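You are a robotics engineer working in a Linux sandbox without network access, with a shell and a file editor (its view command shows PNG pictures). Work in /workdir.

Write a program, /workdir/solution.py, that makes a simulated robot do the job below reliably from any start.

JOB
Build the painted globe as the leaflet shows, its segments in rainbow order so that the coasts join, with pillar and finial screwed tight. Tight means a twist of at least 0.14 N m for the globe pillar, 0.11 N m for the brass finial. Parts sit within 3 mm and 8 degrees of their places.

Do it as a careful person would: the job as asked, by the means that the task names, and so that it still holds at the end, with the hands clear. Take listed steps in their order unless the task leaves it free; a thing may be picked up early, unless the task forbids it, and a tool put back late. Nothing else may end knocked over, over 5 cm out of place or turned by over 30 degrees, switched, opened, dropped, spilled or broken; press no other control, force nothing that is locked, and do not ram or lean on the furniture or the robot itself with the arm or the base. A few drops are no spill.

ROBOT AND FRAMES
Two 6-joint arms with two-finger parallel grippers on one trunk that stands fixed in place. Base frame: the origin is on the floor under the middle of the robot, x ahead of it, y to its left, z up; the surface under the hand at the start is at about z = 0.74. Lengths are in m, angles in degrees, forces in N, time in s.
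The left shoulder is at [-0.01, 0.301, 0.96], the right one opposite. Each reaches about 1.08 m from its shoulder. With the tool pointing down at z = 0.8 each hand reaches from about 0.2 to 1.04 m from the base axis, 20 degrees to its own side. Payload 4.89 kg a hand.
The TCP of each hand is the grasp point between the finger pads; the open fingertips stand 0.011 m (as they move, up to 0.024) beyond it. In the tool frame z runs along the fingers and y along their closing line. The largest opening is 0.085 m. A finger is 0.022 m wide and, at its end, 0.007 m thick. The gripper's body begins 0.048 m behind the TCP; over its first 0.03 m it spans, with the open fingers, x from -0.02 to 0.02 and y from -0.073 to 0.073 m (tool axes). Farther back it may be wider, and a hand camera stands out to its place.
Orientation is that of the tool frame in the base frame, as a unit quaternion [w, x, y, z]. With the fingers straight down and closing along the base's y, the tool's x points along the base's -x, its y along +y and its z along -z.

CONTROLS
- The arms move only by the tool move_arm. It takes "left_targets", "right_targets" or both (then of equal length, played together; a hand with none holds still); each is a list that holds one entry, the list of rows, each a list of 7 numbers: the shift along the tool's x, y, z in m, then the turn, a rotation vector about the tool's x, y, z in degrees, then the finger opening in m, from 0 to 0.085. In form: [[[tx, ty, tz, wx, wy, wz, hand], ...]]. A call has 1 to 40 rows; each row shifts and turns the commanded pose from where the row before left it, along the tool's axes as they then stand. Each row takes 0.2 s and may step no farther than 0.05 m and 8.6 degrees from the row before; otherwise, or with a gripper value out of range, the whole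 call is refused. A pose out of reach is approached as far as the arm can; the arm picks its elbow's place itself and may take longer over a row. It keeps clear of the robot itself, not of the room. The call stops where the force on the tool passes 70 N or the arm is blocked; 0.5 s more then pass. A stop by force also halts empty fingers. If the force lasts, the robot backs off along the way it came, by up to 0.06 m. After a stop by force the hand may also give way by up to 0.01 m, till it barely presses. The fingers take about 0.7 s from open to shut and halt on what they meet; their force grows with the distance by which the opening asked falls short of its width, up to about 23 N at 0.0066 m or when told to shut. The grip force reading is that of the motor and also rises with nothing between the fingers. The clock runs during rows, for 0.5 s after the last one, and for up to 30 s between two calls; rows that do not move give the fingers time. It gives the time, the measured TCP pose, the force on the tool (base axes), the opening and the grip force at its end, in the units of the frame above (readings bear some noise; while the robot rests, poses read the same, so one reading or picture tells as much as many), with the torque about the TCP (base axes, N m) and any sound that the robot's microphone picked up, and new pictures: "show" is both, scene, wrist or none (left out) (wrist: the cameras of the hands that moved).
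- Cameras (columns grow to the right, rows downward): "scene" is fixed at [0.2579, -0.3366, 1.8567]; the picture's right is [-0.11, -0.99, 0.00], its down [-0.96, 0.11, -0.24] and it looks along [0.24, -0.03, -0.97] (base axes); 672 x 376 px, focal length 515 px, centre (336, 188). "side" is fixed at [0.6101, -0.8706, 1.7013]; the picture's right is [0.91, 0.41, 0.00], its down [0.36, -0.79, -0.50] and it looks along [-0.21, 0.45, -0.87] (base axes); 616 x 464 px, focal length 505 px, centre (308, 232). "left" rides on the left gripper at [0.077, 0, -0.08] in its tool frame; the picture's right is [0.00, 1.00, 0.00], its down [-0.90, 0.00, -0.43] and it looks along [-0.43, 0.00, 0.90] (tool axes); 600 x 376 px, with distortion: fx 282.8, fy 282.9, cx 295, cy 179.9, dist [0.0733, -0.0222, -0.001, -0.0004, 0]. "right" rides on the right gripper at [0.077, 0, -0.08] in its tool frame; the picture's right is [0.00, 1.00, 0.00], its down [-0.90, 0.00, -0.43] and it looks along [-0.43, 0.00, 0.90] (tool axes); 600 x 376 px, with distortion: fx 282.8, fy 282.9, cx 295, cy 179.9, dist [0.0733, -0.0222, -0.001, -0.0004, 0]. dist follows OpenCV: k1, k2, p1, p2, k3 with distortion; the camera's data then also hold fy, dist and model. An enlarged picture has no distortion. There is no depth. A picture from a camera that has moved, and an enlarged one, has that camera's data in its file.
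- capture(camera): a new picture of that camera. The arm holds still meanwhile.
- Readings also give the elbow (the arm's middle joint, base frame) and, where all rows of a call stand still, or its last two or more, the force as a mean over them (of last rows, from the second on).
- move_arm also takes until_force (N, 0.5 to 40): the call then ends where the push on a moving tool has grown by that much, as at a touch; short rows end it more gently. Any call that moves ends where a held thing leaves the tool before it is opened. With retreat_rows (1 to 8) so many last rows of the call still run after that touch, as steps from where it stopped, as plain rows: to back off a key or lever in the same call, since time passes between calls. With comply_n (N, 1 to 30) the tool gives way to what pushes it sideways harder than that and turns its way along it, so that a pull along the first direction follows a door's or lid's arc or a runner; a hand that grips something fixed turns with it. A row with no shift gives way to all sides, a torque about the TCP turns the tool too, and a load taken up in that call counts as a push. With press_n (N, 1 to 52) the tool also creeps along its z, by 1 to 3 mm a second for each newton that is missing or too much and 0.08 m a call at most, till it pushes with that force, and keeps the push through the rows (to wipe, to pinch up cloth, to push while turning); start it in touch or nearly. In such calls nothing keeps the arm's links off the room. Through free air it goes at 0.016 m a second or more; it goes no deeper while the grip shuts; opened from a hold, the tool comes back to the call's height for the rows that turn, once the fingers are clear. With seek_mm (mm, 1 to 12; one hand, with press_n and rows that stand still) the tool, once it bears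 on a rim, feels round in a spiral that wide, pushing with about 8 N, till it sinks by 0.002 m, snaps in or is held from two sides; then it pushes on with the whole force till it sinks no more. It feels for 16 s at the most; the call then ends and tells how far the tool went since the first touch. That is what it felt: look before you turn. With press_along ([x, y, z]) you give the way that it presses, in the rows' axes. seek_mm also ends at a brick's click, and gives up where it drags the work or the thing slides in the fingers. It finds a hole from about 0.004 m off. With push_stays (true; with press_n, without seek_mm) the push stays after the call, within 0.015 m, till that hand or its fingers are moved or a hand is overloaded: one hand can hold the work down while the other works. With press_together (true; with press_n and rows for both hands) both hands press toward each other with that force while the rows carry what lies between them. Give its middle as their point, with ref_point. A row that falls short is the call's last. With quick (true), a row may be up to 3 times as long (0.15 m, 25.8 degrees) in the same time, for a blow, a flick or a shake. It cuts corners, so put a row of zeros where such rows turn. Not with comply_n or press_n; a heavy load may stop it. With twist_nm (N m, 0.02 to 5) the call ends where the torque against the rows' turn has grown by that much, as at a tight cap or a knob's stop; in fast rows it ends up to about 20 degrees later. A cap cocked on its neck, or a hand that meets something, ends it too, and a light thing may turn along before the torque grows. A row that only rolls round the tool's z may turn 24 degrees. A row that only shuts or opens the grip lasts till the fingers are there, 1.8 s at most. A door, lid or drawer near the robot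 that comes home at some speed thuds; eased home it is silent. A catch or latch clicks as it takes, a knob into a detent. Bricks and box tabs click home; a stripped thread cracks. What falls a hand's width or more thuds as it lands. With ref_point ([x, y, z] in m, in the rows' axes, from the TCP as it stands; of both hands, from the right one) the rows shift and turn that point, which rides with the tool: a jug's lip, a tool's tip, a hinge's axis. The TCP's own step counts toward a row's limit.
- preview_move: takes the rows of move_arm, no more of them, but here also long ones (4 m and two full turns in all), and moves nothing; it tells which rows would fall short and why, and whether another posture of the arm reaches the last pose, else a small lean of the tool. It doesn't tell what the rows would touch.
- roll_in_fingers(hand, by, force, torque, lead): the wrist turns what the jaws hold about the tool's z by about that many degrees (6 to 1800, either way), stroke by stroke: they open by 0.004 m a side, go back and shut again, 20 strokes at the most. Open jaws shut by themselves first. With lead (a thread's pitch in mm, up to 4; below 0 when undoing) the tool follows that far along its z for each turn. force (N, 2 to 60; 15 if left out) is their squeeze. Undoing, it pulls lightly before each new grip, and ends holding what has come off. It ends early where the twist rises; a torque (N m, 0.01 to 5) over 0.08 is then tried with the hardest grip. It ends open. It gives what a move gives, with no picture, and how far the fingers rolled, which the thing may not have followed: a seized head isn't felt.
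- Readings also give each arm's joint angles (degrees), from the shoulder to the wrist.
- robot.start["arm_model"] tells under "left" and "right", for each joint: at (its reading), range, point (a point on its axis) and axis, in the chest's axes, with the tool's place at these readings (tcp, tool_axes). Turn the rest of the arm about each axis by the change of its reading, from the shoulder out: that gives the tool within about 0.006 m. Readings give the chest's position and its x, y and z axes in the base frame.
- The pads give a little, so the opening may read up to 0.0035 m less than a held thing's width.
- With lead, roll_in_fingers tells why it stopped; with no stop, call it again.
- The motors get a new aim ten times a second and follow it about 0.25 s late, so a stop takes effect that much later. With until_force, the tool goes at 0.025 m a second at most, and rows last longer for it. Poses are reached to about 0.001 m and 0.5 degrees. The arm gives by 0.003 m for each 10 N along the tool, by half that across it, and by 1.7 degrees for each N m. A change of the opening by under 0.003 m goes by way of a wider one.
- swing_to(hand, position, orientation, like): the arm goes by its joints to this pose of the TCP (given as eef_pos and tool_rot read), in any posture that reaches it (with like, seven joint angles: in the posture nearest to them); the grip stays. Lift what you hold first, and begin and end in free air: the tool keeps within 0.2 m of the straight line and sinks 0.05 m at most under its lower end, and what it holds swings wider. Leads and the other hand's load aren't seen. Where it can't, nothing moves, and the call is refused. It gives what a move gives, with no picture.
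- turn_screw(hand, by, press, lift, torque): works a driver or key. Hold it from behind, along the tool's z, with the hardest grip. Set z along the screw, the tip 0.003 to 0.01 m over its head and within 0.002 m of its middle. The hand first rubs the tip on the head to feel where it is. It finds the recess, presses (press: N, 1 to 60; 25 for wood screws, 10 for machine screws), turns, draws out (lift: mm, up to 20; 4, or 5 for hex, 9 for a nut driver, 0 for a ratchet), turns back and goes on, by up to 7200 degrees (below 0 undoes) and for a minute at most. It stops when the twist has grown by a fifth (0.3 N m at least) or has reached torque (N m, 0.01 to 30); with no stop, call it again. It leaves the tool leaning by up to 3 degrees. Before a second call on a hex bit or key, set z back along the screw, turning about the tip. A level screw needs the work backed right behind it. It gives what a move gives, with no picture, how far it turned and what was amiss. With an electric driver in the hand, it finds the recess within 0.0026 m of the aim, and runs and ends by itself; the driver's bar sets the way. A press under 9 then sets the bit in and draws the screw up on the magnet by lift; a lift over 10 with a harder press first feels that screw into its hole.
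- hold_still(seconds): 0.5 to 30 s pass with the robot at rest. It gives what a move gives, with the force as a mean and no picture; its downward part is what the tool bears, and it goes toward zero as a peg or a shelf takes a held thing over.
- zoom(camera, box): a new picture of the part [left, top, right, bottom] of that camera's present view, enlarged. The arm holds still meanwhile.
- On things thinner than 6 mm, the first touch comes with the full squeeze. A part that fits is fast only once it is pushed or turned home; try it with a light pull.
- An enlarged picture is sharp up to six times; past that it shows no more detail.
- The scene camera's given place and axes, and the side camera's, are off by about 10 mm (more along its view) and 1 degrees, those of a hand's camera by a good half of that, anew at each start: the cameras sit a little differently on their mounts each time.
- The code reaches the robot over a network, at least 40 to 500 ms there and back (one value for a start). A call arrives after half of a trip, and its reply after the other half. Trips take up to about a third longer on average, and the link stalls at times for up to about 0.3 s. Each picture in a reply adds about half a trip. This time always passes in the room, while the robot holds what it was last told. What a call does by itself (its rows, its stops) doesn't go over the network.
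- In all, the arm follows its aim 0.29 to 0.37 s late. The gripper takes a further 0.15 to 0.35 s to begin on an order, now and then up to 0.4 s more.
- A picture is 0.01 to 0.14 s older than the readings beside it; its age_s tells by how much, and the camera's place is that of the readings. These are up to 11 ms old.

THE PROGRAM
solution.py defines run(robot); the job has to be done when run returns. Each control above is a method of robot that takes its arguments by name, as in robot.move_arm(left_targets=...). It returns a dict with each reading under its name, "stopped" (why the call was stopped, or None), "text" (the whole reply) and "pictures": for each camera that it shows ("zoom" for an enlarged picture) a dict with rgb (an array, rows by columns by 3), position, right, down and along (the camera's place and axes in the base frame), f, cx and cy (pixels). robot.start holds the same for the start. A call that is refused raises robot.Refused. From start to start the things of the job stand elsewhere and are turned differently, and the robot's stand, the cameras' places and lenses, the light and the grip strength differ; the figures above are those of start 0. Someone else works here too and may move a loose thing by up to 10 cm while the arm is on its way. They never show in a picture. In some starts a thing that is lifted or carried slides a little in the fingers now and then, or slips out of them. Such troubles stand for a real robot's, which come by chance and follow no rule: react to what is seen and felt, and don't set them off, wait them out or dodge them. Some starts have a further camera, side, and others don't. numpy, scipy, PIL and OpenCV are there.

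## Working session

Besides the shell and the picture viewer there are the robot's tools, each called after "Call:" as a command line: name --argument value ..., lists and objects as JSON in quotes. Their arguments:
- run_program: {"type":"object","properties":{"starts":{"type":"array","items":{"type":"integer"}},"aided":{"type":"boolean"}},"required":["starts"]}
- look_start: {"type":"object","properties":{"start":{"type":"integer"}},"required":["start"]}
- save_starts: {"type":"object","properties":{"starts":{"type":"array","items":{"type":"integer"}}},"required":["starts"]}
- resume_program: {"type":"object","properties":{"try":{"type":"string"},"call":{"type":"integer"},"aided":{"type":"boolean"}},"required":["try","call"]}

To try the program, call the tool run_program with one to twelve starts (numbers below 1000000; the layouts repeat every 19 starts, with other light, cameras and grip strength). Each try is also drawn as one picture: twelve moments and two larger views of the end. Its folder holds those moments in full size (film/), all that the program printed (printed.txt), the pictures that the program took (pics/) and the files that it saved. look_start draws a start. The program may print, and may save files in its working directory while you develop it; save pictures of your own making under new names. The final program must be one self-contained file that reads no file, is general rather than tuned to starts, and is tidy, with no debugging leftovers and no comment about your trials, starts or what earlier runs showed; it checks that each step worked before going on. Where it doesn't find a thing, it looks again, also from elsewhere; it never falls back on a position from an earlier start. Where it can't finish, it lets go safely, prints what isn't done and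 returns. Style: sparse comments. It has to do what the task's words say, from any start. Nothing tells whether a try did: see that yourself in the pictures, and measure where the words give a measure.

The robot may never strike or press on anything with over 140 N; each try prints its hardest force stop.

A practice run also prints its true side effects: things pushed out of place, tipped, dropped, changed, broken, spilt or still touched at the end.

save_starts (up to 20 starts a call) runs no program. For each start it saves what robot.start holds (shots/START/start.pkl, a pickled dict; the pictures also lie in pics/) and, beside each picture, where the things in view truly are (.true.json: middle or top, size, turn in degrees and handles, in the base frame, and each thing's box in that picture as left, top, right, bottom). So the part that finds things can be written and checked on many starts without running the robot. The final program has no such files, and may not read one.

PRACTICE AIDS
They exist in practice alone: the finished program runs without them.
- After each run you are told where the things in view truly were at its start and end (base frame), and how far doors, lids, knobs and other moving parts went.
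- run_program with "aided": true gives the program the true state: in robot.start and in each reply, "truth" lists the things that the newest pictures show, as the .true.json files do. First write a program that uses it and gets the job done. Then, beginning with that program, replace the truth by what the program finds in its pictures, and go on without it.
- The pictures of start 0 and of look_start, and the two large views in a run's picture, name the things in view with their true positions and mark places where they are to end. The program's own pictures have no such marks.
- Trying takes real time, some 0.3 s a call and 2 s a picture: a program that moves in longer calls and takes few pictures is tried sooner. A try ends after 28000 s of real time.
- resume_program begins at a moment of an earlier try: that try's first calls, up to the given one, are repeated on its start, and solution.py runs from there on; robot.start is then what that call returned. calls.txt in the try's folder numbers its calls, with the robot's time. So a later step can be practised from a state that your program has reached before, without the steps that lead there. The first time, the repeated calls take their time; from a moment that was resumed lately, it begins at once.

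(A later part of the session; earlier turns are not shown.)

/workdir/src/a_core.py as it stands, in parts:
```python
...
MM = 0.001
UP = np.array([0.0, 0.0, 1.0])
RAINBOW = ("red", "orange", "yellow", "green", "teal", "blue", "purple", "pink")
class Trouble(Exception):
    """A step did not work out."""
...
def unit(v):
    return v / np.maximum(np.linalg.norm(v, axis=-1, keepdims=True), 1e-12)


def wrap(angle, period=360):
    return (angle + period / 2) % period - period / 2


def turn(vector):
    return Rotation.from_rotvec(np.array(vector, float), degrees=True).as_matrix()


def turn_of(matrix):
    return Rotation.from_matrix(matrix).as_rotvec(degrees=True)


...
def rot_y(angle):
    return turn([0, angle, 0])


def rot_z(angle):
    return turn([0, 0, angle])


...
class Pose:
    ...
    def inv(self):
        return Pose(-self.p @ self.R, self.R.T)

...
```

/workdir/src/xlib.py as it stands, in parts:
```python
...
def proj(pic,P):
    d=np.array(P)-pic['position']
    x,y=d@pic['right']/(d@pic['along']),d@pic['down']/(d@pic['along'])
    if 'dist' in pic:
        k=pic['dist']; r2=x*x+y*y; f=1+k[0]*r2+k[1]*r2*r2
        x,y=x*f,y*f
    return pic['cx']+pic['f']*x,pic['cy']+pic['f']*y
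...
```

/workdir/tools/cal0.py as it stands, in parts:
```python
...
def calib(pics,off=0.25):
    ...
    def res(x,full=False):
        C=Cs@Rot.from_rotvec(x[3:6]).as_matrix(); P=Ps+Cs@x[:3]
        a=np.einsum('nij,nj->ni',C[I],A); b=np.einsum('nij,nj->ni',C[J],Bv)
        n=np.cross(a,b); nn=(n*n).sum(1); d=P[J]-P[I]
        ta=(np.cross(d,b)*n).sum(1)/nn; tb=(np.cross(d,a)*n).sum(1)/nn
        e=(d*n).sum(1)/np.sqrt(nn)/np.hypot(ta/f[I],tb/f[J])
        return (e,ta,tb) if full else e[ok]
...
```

View /workdir/v/a.png

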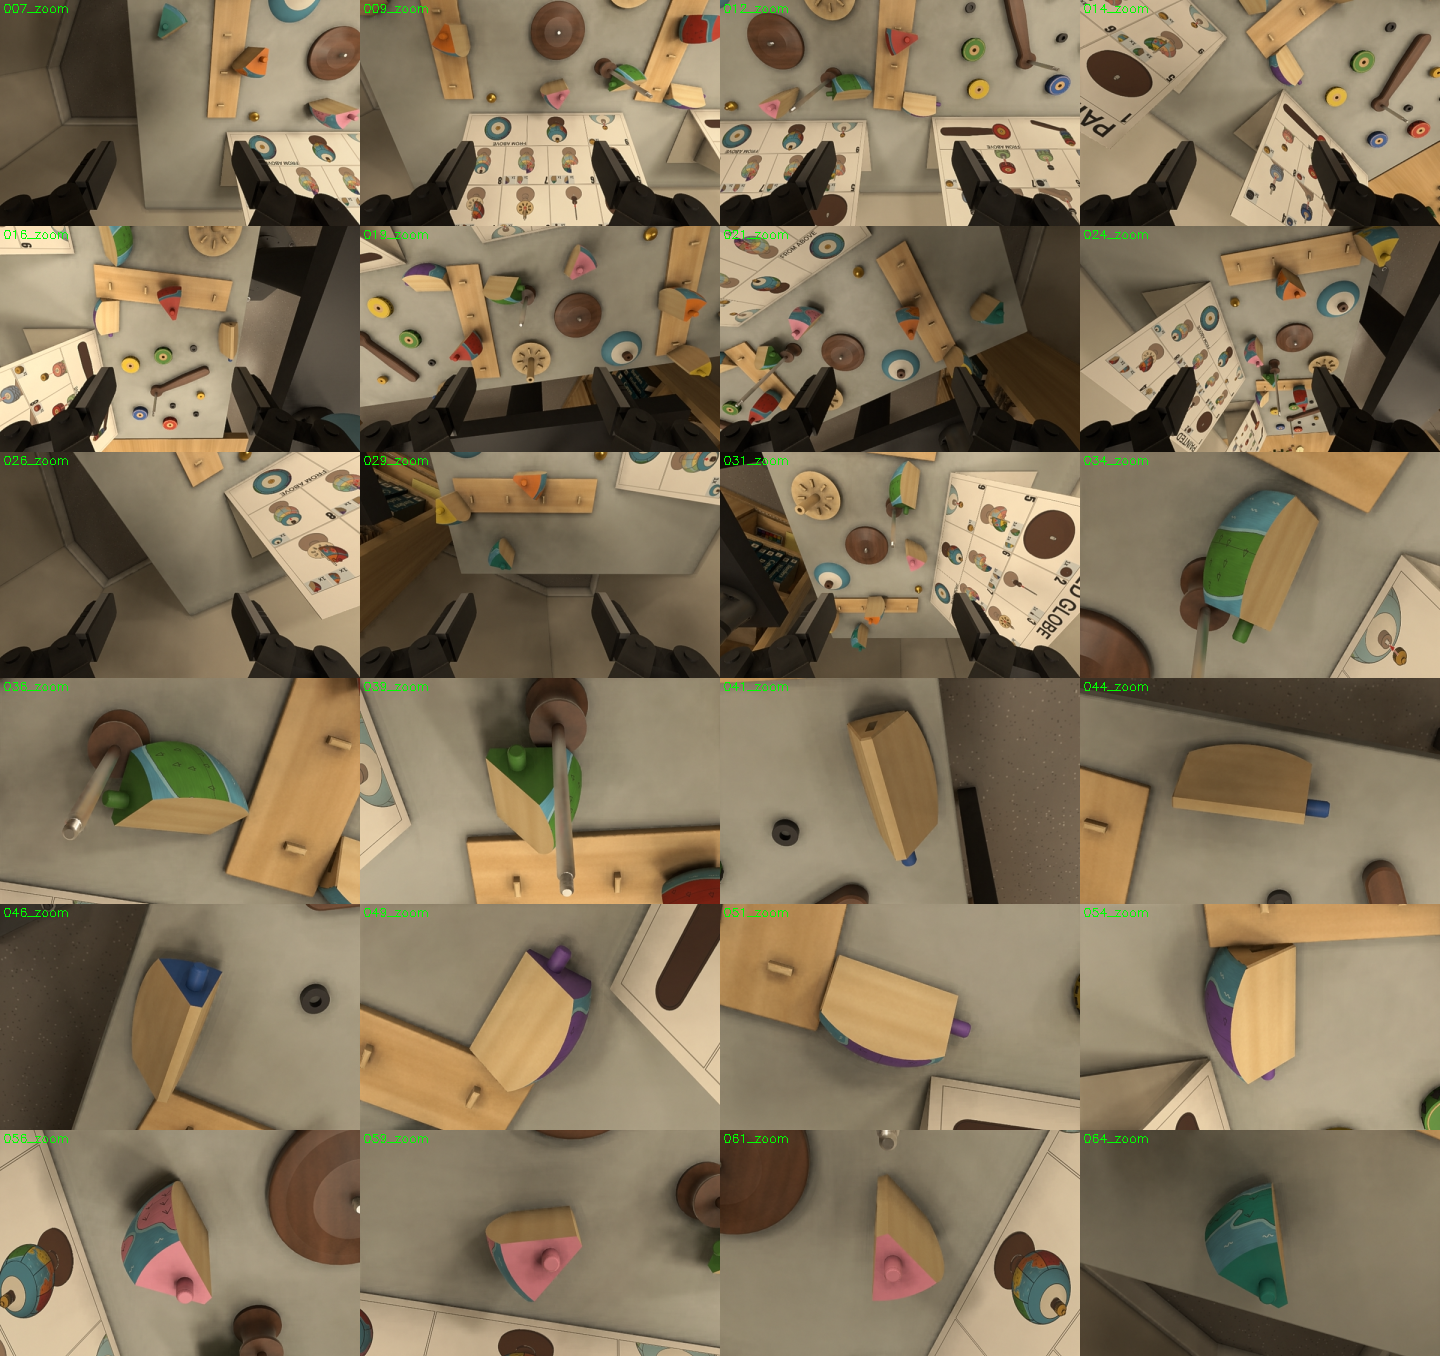

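```bash
cd /workdir; cat > src/b_shapes.py <<'E'
# ---------------------------------------------------------------- shapes
# Each part has its origin in its bottom plane, on the axis of the cylinder by which it is held.

def along(corners, step):
    """Evenly spread points on a polyline, and the line's direction at each."""
    corners = np.array(corners, float)
    legs = np.diff(corners, axis=0)
    ends = np.r_[0, np.cumsum(np.linalg.norm(legs, axis=1))]
    count = max(1, round(ends[-1] / step))
    at = (np.arange(count) + 0.5) * ends[-1] / count
    leg = np.searchsorted(ends, at) - 1
    return corners[leg] + unit(legs[leg]) * (at - ends[leg])[:, None], unit(legs[leg])


def arc(radius, z, start=0, end=360):
    a = np.radians(np.linspace(start, end, 91))
    return np.c_[radius * np.cos(a), radius * np.sin(a), np.full(len(a), z)]


def stacked(pairs):
    return tuple(np.concatenate(column) for column in zip(*pairs))


def box_distance(points, half):
    q = np.abs(points) - half
    return np.linalg.norm(np.maximum(q, 0), axis=-1) + np.minimum(q.max(axis=-1), 0)


class Turned:
    """A body of revolution. Profile rows are (radius, height, paint up to the next row), in mm."""
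    period = 0
    CELL, BORDER = 0.25 * MM, 6 * MM

    def __init__(self, profile, rims, handle=None, step=2 * MM):
        self.profile = np.array([row[:2] for row in profile]) * MM
        self.radius, self.height = self.profile.max(axis=0)
        self.middle = UP * self.height / 2
        self.bound = np.hypot(self.radius, self.height / 2)
        self.handle = handle and np.array(handle) * MM
        self.creases = stacked(along(arc(r * MM, z * MM), step) for r, z in rims)
        self.meridian = along(self.profile, step / 2)
        self.skin = self._skin([row[2] for row in profile[:-1]])
        self.field = self._field()

    def _skin(self, paints):
        rings = 2 * np.pi * (self.profile[1:, 0] + self.profile[:-1, 0]) / 2
        areas = rings * np.linalg.norm(np.diff(self.profile, axis=0), axis=1)
        share = (np.arange(300) + 0.5) / 300 * areas.sum()
        band = np.searchsorted(np.cumsum(areas), share)
        t = 1 - (np.cumsum(areas)[band] - share) / areas[band]
        a, b = self.profile[band], self.profile[band + 1]
        (r, z), (dr, dz) = (a + t[:, None] * (b - a)).T, unit(b - a).T
        c, s = np.cos(2.39996 * np.arange(300)), np.sin(2.39996 * np.arange(300))
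        return np.c_[r * c, r * s, z], np.c_[dz * c, dz * s, -dr], np.array(paints, dtype="U8")[band]

    def _field(self):
        r, z = np.meshgrid(np.arange(0, self.radius + self.BORDER, self.CELL),
                           np.arange(-self.BORDER, self.height + self.BORDER, self.CELL), indexing="ij")
        nearest, inside = np.full(r.shape, np.inf), np.zeros(r.shape, bool)
        for (r0, z0), (dr, dz) in zip(self.profile, np.diff(self.profile, axis=0)):
            t = np.clip(((r - r0) * dr + (z - z0) * dz) / (dr * dr + dz * dz), 0, 1)
            nearest = np.minimum(nearest, np.hypot(r - r0 - t * dr, z - z0 - t * dz))
            if dz:
                inside ^= ((z0 > z) != (z0 + dz > z)) & (r < r0 + (z - z0) * dr / dz)
        return np.where(inside, -nearest, nearest)

    def distance(self, points):
        at = np.stack([np.hypot(points[..., 0], points[..., 1]), points[..., 2] + self.BORDER], -1) / self.CELL
        within = np.clip(at, 0, np.array(self.field.shape) - 1)
        cell = np.rint(within).astype(int)
        return self.field[cell[..., 0], cell[..., 1]] + np.linalg.norm(at - within, axis=-1) * self.CELL

    def outline(self, eye):
        """Points of the edges seen from the eye, each with the direction across its edge."""
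        points, tangents = self.creases
        found = [(points, unit(np.cross(tangents, points - eye)))]
        (r, z), (dr, dz) = self.meridian[0].T, self.meridian[1].T
        cosine = (r * dz + dr * (eye[2] - z)) / (dz * np.hypot(eye[0], eye[1]) + 1e-12)
        ok = (np.abs(cosine) < 1) & (dz > 0)
        for side in (-1, 1):
            a = np.arctan2(eye[1], eye[0]) + side * np.arccos(cosine[ok])
            found.append((np.c_[r[ok] * np.cos(a), r[ok] * np.sin(a), z[ok]],
                          np.c_[dz[ok] * np.cos(a), dz[ok] * np.sin(a), -dr[ok]]))
        return stacked(found)


def dome(centre, radii, side, paint):
    return [(r, centre + side * np.sqrt(70 ** 2 - r * r), paint) for r in np.linspace(*radii, 9)[:-1]]


class SouthCap(Turned):
    period = 45
    KEY_MIDDLE, KEY_HALF = np.array([30, 0, 26.5]) * MM, np.array([9, 3, 4.5]) * MM

    def __init__(self):
        super().__init__([(0, 0, "white"), *dome(68, (16.6, 36), -1, "white"), *dome(68, (36, 53.6), -1, "sea"),
                          (53.6, 23, "wood"), (9, 23, "wood"), (9, 106, "wood"), (0, 106)],
                         [(53.6, 23), (9, 106), (4.5, 106)], handle=(9, 76, 106))
        (x, _, z), (dx, dy, dz) = self.KEY_MIDDLE, self.KEY_HALF
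        lines = [along([(x + i * dx, j * dy, h) for i, j in ((1, 1), (1, -1), (-1, -1), (-1, 1), (1, 1))], 2 * MM)
                 for h in (z - dz, z + dz - 1.5 * MM)]
        self.creases = stacked([self.creases] + [(p @ rot_z(45 * k), t @ rot_z(45 * k))
                                                 for k in range(8) for p, t in lines])

    def distance(self, points):
        r = np.hypot(points[..., 0], points[..., 1])
        a = wrap(np.arctan2(points[..., 1], points[..., 0]), np.pi / 4)
        folded = np.stack([r * np.cos(a), r * np.sin(a), points[..., 2]], -1)
        return np.minimum(super().distance(points), box_distance(folded - self.KEY_MIDDLE, self.KEY_HALF))


class Segment:
    """An eighth of a spherical belt, with a knob on top; x points away from the globe's axis."""
    period = 360
    SPHERE, EQUATOR, TOP, INNER, KNOB_OUT, GAP = np.array([70, 45, 85, 10, 28, 0.25]) * MM
    KNOB = 5.5

    def __init__(self):
        r = self.KNOB
        self.knob = Turned([(0, 84, "own"), (r, 84, "own"), (r, 98.5, "own"), (r - 1.5, 100, "own"), (0, 100)],
                           [(r, 85), (r - 0.3, 99)], step=1.5 * MM)
        self.handle, self.height = np.array([r, 85, 100]) * MM, 100 * MM
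        self.middle, self.bound = np.array([12, 0, 50]) * MM, 60 * MM
        self.axis = np.array([-self.KNOB_OUT, 0, 0])
        self.centre = self.axis + UP * self.EQUATOR
        self.flank = rot_z(112.5)[:, 0]
        heights = np.linspace(0, self.TOP, 30)
        lines = [[self._outer(z, s) for s in np.linspace(-1, 1, 15)] for z in (0, self.TOP)]
        lines += [[self._outer(z, -1), self._inner(z, -1), self._inner(z, 1), self._outer(z, 1)]
                  for z in (1.5 * MM, self.TOP)]
        lines += [[edge(z, side) for z in heights] for side in (-1, 1) for edge in (self._inner, self._outer)]
        self.creases = stacked(along(line, 2 * MM) for line in lines)
        self.skin = self._skin()

    def _inner(self, z, side):
        return self.axis + [self.INNER, side * (-self.GAP - self.flank[0] * self.INNER) / self.flank[1], z]

    def _outer(self, z, side):
        r = np.sqrt(self.SPHERE ** 2 - (z - self.EQUATOR) ** 2)
        a = side * (np.pi / 8 - self.GAP / r)
        return self.axis + [r * np.cos(a), r * np.sin(a), z]

    def _skin(self):
        rows = []
        for z in np.linspace(3 * MM, self.TOP - 3 * MM, 9):
            for s in np.linspace(-0.88, 0.88, 6):
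                rows.append((self._outer(z, s), unit(self._outer(z, s) - self.centre), "map"))
            for side, t in itertools.product((-1, 1), np.linspace(0.04, 0.95, 6)):
                rows.append(((1 - t) * self._inner(z, side) + t * self._outer(z, side),
                             self.flank * [1, side, 1], "wood"))
        for count, t in enumerate(np.linspace(0.08, 0.93, 6), 1):
            for s in np.linspace(-1, 1, 2 * count + 1)[1::2]:
                for z, normal, paint in ((0, -UP, "wood"), (self.TOP, UP, "own")):
                    rows.append(((1 - t) * self._inner(z, s) + t * self._outer(z, s), normal, paint))
        for k in range(12):
            rows.append((UP * (91 + k / 2) * MM, rot_z(150 * k)[:, 0], "own"))
        return tuple(np.array(column) for column in zip(*rows))

    def distance(self, points):
        q = points - self.axis
        x, y, z = q[..., 0], np.abs(q[..., 1]), q[..., 2]
        outward = np.maximum(np.linalg.norm(points - self.centre, axis=-1) - self.SPHERE, self.INNER - x)
        flank = self.flank[0] * x + self.flank[1] * y + self.GAP
        body = np.maximum(np.maximum(outward, flank), np.maximum(-z, z - self.TOP))
        return np.minimum(body, self.knob.distance(points))

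    def outline(self, eye):
        points, tangents = self.creases
        sight = eye - self.centre
        share = self.SPHERE / np.linalg.norm(sight)
        u = unit(np.cross(sight, [0.1, 0.2, 1]))
        a = np.linspace(0, 2 * np.pi, 220, endpoint=False)[:, None]
        normals = share * unit(sight) + np.sqrt(1 - share ** 2) * (np.cos(a) * u + np.sin(a) * np.cross(unit(sight), u))
        limb = self.centre + self.SPHERE * normals
        on_body = self.distance(limb) < 0.01 * MM
        return stacked([(points, unit(np.cross(tangents, points - eye))), (limb[on_body], normals[on_body]),
                        self.knob.outline(eye)])


FOOT = Turned([(0, 0, "walnut"), (60, 0, "walnut"), (60, 10, "walnut"), (57, 14, "walnut"), (48, 19, "walnut"),
               (30, 22, "walnut"), (3.5, 22, "steel"), (3.5, 34, "steel"), (0, 34)],
              [(60, 0), (60, 10), (57, 14), (3, 34)])
PILLAR = Turned([(0, 0, "walnut"), (21, 0, "walnut"), (21, 6, "walnut"), (14, 13, "walnut"), (14, 31, "walnut"),
                 (18, 37, "walnut"), (18, 40, "walnut"), (4, 40, "steel"), (4, 190, "steel"), (3, 191, "steel"),
                 (3, 200, "steel"), (0, 200)],
                [(21, 0), (21, 6), (18, 40), (3, 200)], handle=(4, 155, 190))
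SOUTH = SouthCap()
SEGMENT = Segment()
NORTH = Turned([(0, 0, "wood"), *dome(-40, (57.4, 36), 1, "sea"), *dome(-40, (36, 12), 1, "white"),
                (12, 29, "walnut"), (12, 43, "walnut"), (0, 43)],
               [(57.4, 0), (36, 20), (12, 29), (12, 43), (4.5, 43)], handle=(12, 29, 43))
FINIAL = Turned([(0, 0, "brass"), (9, 0, "brass"), (9, 2, "brass"), (12, 4, "brass"), (12, 15, "brass"),
                 (5, 21, "brass"), (4, 26, "brass"), (0, 28)],
                [(12, 4), (12, 15)], handle=(12, 4, 15), step=1.2 * MM)
SHAPES = dict(foot=FOOT, pillar=PILLAR, south=SOUTH, north=NORTH, finial=FINIAL, **dict.fromkeys(RAINBOW, SEGMENT))


# ---------------------------------------------------------------- the hand

CAMERA = Pose([0.077, 0, -0.08], rot_y(-25.47) @ rot_z(90))
WIDE = 0.085


def finger_reach(opening):
    return -0.035 + np.sqrt(0.059 ** 2 - (opening / 2 - 0.0057) ** 2)


def finger_blocks(opening):
    """The links of both fingers, each as its eight corners in the tool frame."""
    y, t = opening / 2 / MM, finger_reach(opening) / MM
    links = [(11, (y, y + 7.5, t), (y, y + 7.5, t - 38)),
             (7.5, (y + 7, y + 13.5, t - 6.5), (y + 7, y + 13.5, t - 38)),
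             (15, (y + 2, y + 15, t - 38), (y + 2, y + 15, t - 56)),
             (15, (y + 15, y + 31, t - 43), (y + 15, y + 33, t - 57)),
             (19, (0.8 * y + 3, 0.8 * y + 16, t - 60), (7, 20, -82)),
             (16, (y + 19, y + 33, t - 52), (50 + y / 6, 63 + y / 6, t - 94))]
    return [np.array([[[(x, side * across, end[2]) for x in (-half, half)] for across in end[:2]] for end in ends]) * MM
            for half, *ends in links for side in (-1, 1)]


E
cat > src/c_view.py <<'E'
# ---------------------------------------------------------------- pictures

class View:
    """An undistorted picture of a hand camera."""

    def __init__(self, picture, mount, opening):
        axes = Rotation.from_matrix(np.c_[picture["right"], picture["down"], picture["along"]]).as_matrix()
        self.nominal = Pose(picture["position"], axes)
        self.tool = self.nominal @ CAMERA.inv()
        self.rgb = np.ascontiguousarray(picture["rgb"])
        self.tone = np.sqrt(cv2.GaussianBlur(self.rgb.astype(np.float32), (0, 0), 0.8) + 8)
        self.f, self.centre = picture["f"], np.array([picture["cx"], picture["cy"]]) - 0.5
        self.opening = opening
        self.paints = {}
        self.set_mount(mount)

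    def set_mount(self, mount):
        self.pose = self.nominal @ mount
        free = np.zeros(self.rgb.shape[:2], np.uint8)
        free[1:-1, 1:-1] = 1
        for block in finger_blocks(self.opening):
            corners = block.reshape(-1, 3)
            corners = corners + 1.5 * MM * np.sign(corners - corners.mean(axis=0))
            cv2.fillConvexPoly(free, cv2.convexHull(self.project(self.tool(corners)).astype(np.int32)), 0)
        self.free = free.astype(bool)

    def project(self, points):
        q = self.pose.local(points)
        return self.centre + self.f * q[..., :2] / np.maximum(q[..., 2:], 0.005)

    def cells(self, points):
        """Row and column of each point; what lies outside falls on the picture's border."""
        at = np.clip(self.project(points) + 0.5, 0, np.array(self.free.shape[::-1]) - 1).astype(np.int32)
        return at[..., 1], at[..., 0]

    def sample(self, points):
        at = self.project(points).astype(np.float32)
        return cv2.remap(self.tone, at[..., 0], at[..., 1], cv2.INTER_LINEAR, borderMode=cv2.BORDER_REPLICATE)


def calibrate(views):
    """The camera's true seat on its mount, and the points that the views have in common."""
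    sift, matcher = cv2.SIFT_create(1500, contrastThreshold=0.015), cv2.BFMatcher()
    features = []
    for view in views:
        mask = cv2.erode(view.free.astype(np.uint8), np.ones((15, 15), np.uint8))
        keys, marks = sift.detectAndCompute(cv2.cvtColor(view.rgb, cv2.COLOR_RGB2GRAY), mask)
        at = (np.array([key.pt for key in keys]).reshape(-1, 2) - 0.25 - view.centre) / view.f
        features.append((np.c_[at, np.ones(len(at))], marks))
    pairs = np.array([(i, j, *features[i][0][best.queryIdx], *features[j][0][best.trainIdx])
                      for i, j in itertools.combinations(range(len(views)), 2)
                      if min(len(features[i][0]), len(features[j][0])) > 5
                      for best, second in matcher.knnMatch(features[i][1], features[j][1], k=2)
                      if best.distance < 0.7 * second.distance]).reshape(-1, 8)
    axes, places = np.array([v.nominal.R for v in views]), np.array([v.nominal.p for v in views])
    focal = np.array([v.f for v in views])

    def meet(x, rows):
        i, j = rows[:, :2].astype(int).T
        R, p = axes @ turn(x[3:]), places + axes @ x[:3] * MM
        a, b = np.einsum("nij,nj->ni", R[i], rows[:, 2:5]), np.einsum("nij,nj->ni", R[j], rows[:, 5:])
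        normal, base = np.cross(a, b), p[j] - p[i]
        size = (normal ** 2).sum(1) + 1e-12
        s, t = (np.cross(base, b) * normal).sum(1) / size, (np.cross(base, a) * normal).sum(1) / size
        miss = (base * normal).sum(1) / np.sqrt(size) / (np.hypot(s / focal[i], t / focal[j]) + 1e-9)
        return miss, (np.minimum(s, t) > 0.1) & (np.maximum(s, t) < 1) & (size > 0.02), p[i] + a * s[:, None]

    x = np.zeros(6)
    for limit in (20, 8, 3, 1, 0.7):
        miss, sound, points = meet(x, pairs)
        good = sound & (np.abs(miss) < limit)
        if good.sum() < 60:
            raise Trouble("the hand camera could not be calibrated")
        x = least_squares(lambda y: meet(y, pairs[good])[0], x, loss="cauchy", f_scale=limit / 3).x
    return Pose(x[:3] * MM, turn(x[3:])), points[good]


# ---------------------------------------------------------------- fitting a shape's edges to pictures

def unhidden(points, eye, bodies):
    sight = unit(eye - points)
    clear = np.ones(len(points), bool)
    for shape, pose in bodies:
        to_middle = pose(shape.middle) - points
        nearest = (to_middle * sight).sum(1)
        rows = np.flatnonzero(clear & (nearest > -shape.bound)
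                              & ((to_middle ** 2).sum(1) - nearest ** 2 < shape.bound ** 2))
        start, way = pose.local(points[rows]), sight[rows] @ pose.R
        t = np.maximum(nearest[rows] - shape.bound, 1.5 * MM)
        for _ in range(16 if len(rows) else 0):
            gap = shape.distance(start + way * t[:, None])
            clear[rows[gap < -0.2 * MM]] = False
            t = t + np.maximum(gap, 0.8 * MM) + 0.7 * MM
    return clear


def find_edges(view, shape, pose, others, reach):
    """For each visible point of the outline, the picture's edges within reach across it."""
    eye = view.pose.p
    local, across = shape.outline(pose.local(eye))
    keep = view.free[view.cells(pose(local))]
    keep[keep] = unhidden(pose(local[keep]), eye, [(shape, pose), *others])
    if keep.sum() < 5:
        return None
    local, points, across = local[keep], pose(local[keep]), across[keep] @ pose.R.T
    pixel = np.linalg.norm(points - eye, axis=1) / view.f
    count = int(np.clip(reach / np.median(pixel), 3, 45)) + 2
    steps = np.arange(-count, count + 1)
    line = points[:, None] + (across * pixel[:, None])[:, None] * steps[:, None]
    sideways = (np.cross(across, unit(points - eye)) * pixel[:, None])[:, None]
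    tone = sum(view.sample(line + k * sideways) for k in (-1.5, 0, 1.5)) / 3
    change = tone[:, 2:] - tone[:, :-2]
    grey = change.mean(axis=2)
    slope = np.sqrt(grey ** 2 + 3 * ((change - grey[..., None]) ** 2).sum(axis=2))
    before, here, after = slope[:, :-2], slope[:, 1:-1], slope[:, 2:]
    peak = np.where((here > before) & (here >= after) & (here > 0.12) & view.free[view.cells(line[:, 2:-2])], here, 0)
    best = np.argsort(-peak, axis=1)[:, :4]
    fine = steps[2:-2] + np.clip((after - before) / (2 * (2 * here - before - after) + 1e-9), -0.5, 0.5)
    strength = np.take_along_axis(peak, best, 1)
    level = (points * across).sum(1)[:, None] + np.take_along_axis(fine, best, 1) * pixel[:, None]
    return local, across, level, strength / (strength + 0.35), pixel


def fit_edges(shape, guess, views, slack, frame=None, others=(), reach=6 * MM):
    """Moves the guess until its outline lies on the pictures' edges; gives the pose and the share that does.

    slack says how far it may be off along and about the frame's axes, in mm and degrees."""
    frame = frame or Pose(guess(shape.middle))
    slack = np.array(slack, float) * np.repeat([MM, np.pi / 180], 3)
    x, pose, support = np.zeros(6), guess, 0.0
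    for width in np.geomspace(reach / 2, 0.25 * MM, 2 + int(np.log2(reach / MM + 1) + 0.5)):
        found = [edges for view in views if (edges := find_edges(view, shape, pose, others, 2.5 * width))]
        if not found:
            return guess, 0.0
        local, across, level, strength, pixel = stacked(found)
        blur = np.maximum(width, 0.8 * pixel)[:, None]
        for _ in range(8):
            points = pose(local)
            miss = level - (points * across).sum(1)[:, None]
            weight = strength * np.exp(-0.5 * (miss / blur) ** 2)
            support = np.mean((weight / (strength + 0.05)).max(axis=1) > 0.3)
            weight = weight / (weight.sum(axis=1, keepdims=True) + 0.25) / (3 * blur) ** 2
            normal = across @ frame.R
            J = np.c_[normal, np.cross(frame.local(points) - x[:3] * slack[:3], normal)] * slack
            x += np.linalg.solve(J.T * weight.sum(1) @ J + np.eye(6), J.T @ (weight * miss).sum(1) - x)
            pose = frame @ Pose((x * slack)[:3], turn(np.degrees((x * slack)[3:]))) @ frame.inv() @ guess
    return pose, support


E
cat > tools/dev.py <<'E'
import glob,pickle,sys,time,os
for f in sorted(glob.glob('/workdir/src/[a-w]_*.py')): exec(compile(open(f).read(),f,'exec'))
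np.set_printoptions(suppress=True,linewidth=200,precision=2)
NM={'weighted globe foot':'foot','globe pillar':'pillar','south cap':'south','north cap':'north','brass finial':'finial',**{c+' globe segment':c for c in RAINBOW}}
def load(d):
    log,T=pickle.load(open(d+'/log.pkl','rb'))
    V=[View(p,Pose(),WIDE) for t,L,p in log]; tags=[NM.get(t,t) for t,L,p in log]
    S=[v for v,t in zip(V,tags) if t=='survey']
    if os.path.exists(d+'/cal.pkl'): p,R,pts=pickle.load(open(d+'/cal.pkl','rb')); m=Pose(p,R)
    else: m,pts=calibrate(S); pickle.dump((m.p,m.R,pts),open(d+'/cal.pkl','wb'))
    for v in V: v.set_mount(m)
    C={}
    for v,t in zip(V,tags):
        if t!='survey': C.setdefault(t,[]).append(v)
    return S,C,T,m,pts
def tpose(t):
    s=SHAPES[NM[t['name']]]; R=rot_z(t['yaw']); return Pose(np.array(t['centre'])-R@s.middle,R)
def draw(v,items,sc=2,crop=None,others=()):
    im=cv2.resize(v.rgb[...,::-1],None,fx=sc,fy=sc,interpolation=cv2.INTER_CUBIC)
    A=[]
    for shape,pose in items:
        P=pose(shape.outline(pose.local(v.pose.p))[0]); P=P[unhidden(P,v.pose.p,[(shape,pose),*others])&v.free[v.cells(P)]]
        uv=(v.project(P)+.5)*sc-.5; A.append(uv)
        for a in uv: cv2.circle(im,tuple(np.rint(a*16).astype(int)),10,(0,255,0) if shape is not SEGMENT else (255,0,255),-1,cv2.LINE_AA,4)
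    if crop:
        A=np.vstack(A); c=(A.min(0)+A.max(0))/2 if len(A) else (300,200); im=cv2.getRectSubPix(im,crop,tuple(map(float,np.rint(c)-.5)))
    return im
def grid(ims,cols):
    ims=list(ims)
    while len(ims)%cols: ims.append(ims[0]*0)
    return np.vstack([np.hstack(ims[i:i+cols]) for i in range(0,len(ims),cols)])
E
cat > tools/t1.py <<'E'
exec(open('tools/dev.py').read())
ims={}
for d in sorted(glob.glob('runs/010_*')):
    t0=time.time(); S,C,T,m,pts=load(d); print(d,m.p*1000,turn_of(m.R),len(pts),time.time()-t0,S[0].f)
    for t in T:
        n=NM.get(t['name'])
        if n in C and t['tilt']<3:
            g=tpose(t); t0=time.time(); s=SHAPES[n]
            p,q=fit_edges(s,g,C[n],[5,5,5,3,3,5]); t1=time.time()-t0
            p2,q2=fit_edges(s,g,S,[5,5,5,3,3,5])
            print(n,(p.p-g.p)*1000,turn_of(p.R@g.R.T),round(q,2),round(t1,2),'| survey',(p2.p-g.p)*1000,turn_of(p2.R@g.R.T),round(q2,2))
            ims[n if s is not SEGMENT else 'seg'+str(len(n)%2)]=draw(C[n][0],[(s,p)],2,(740,640))
print(list(ims)); cv2.imwrite('v/a.png',grid(list(ims.values())[:6],2))
E
python3 tools/t1.py
```

```text
runs/010_start19 [-0.64  0.41  8.87] [ 0.1  -0.51  0.28] 302 0.649930477142334 290.8
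foot [ 0.39 -0.78 -0.48] [-0.21 -0.17 -1.15] 0.62 0.06 | survey [ 0.63 -0.61 -0.  ] [-0.56  0.19  3.03] 0.81
orange [ 0.66 -0.46 -1.04] [-0.07  0.05 -0.38] 0.79 0.06 | survey [ 0.54 -1.97 -1.24] [-1.07  0.66 -0.55] 0.89
yellow [ 1.29 -1.13 -1.24] [-0.16 -0.25  0.14] 0.79 0.06 | survey [ 0.65 -2.1  -0.54] [-1.37  0.26 -0.2 ] 0.88
finial [ 0.84 -0.61 -2.61] [-0.54 -0.8  -2.97] 0.82 0.03 | survey [ 0.71 -0.97 -2.52] [-2.16  0.48 12.85] 0.89
runs/010_start24 [ 0.63 -4.57  0.4 ] [ 0.14  0.51 -0.01] 480 0.8004095554351807 290.8
south [-0.5  -1.15 -1.38] [0.04 0.11 1.94] 0.8 0.1 | survey [-0.61 -1.54 -0.55] [0.02 0.16 0.64] 0.92
green [-0.38 -0.65 -0.76] [-0.03  0.1   0.34] 0.8 0.06 | survey [-1.01 -1.32 -0.48] [-0.61  0.84  0.07] 0.84
blue [-0.26 -0.3  -0.77] [ 0.26 -0.18  0.01] 0.79 0.05 | survey [ 0.63 -0.32 -0.94] [ 0.52 -1.5  -0.58] 0.84
pillar [-1.02 -0.64 -1.08] [0.08 0.09 2.14] 0.93 0.06 | survey [-0.95 -0.88 -1.16] [-0.06  0.15  4.5 ] 0.89
runs/010_start26 [ 5.63 -3.2   3.33] [ 0.3   0.12 -0.02] 255 0.537208080291748 290.8
south [-0.35  0.83 -1.75] [0.02 0.07 1.07] 0.79 0.1 | survey [-0.43  1.17 -0.83] [-0.    0.03  0.  ] 0.96
orange [-1.15  0.92 -1.04] [ 0.2   0.18 -0.08] 0.79 0.06 | survey [-1.33  1.16 -0.82] [ 0.57  0.7  -0.01] 0.88
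teal [-0.84  0.72 -1.24] [0.12 0.25 0.55] 0.79 0.06 | survey [-0.14  2.18 -1.14] [ 1.55 -0.09  0.53] 0.86
finial [-1.07 -0.32 -2.15] [-1.33  0.22 -1.47] 0.85 0.04 | survey [-1.12  0.32 -1.  ] [-2.29  0.22  7.83] 0.88
runs/010_start29 [  1.02  -0.48 -11.27] [0.01 0.34 0.1 ] 315 0.6183671951293945 290.8
foot [ 0.75 -0.46  0.33] [-0.12 -0.05 -3.28] 0.63 0.07 | survey [0.82 0.21 0.15] [-1.54  0.29  3.12] 0.8
teal [ 0.33  0.04 -1.01] [-0.05  0.    0.03] 0.71 0.06 | survey [ 1.05 -1.22  0.06] [-1.09 -0.84  0.11] 0.87
pink [ 0.69 -0.19 -0.28] [ 0.09  0.05 -0.12] 0.74 0.06 | survey [ 0.57  0.31 -0.03] [ 0.25  0.57 -0.16] 0.89
pillar [ 0.58 -0.45 -1.32] [ 0.09 -0.01 -0.08] 0.87 0.07 | survey [ 0.65  0.1  -1.93] [ 0.07 -0.1   0.12] 0.91
['foot', 'seg0', 'finial', 'south', 'seg1', 'pillar']
```

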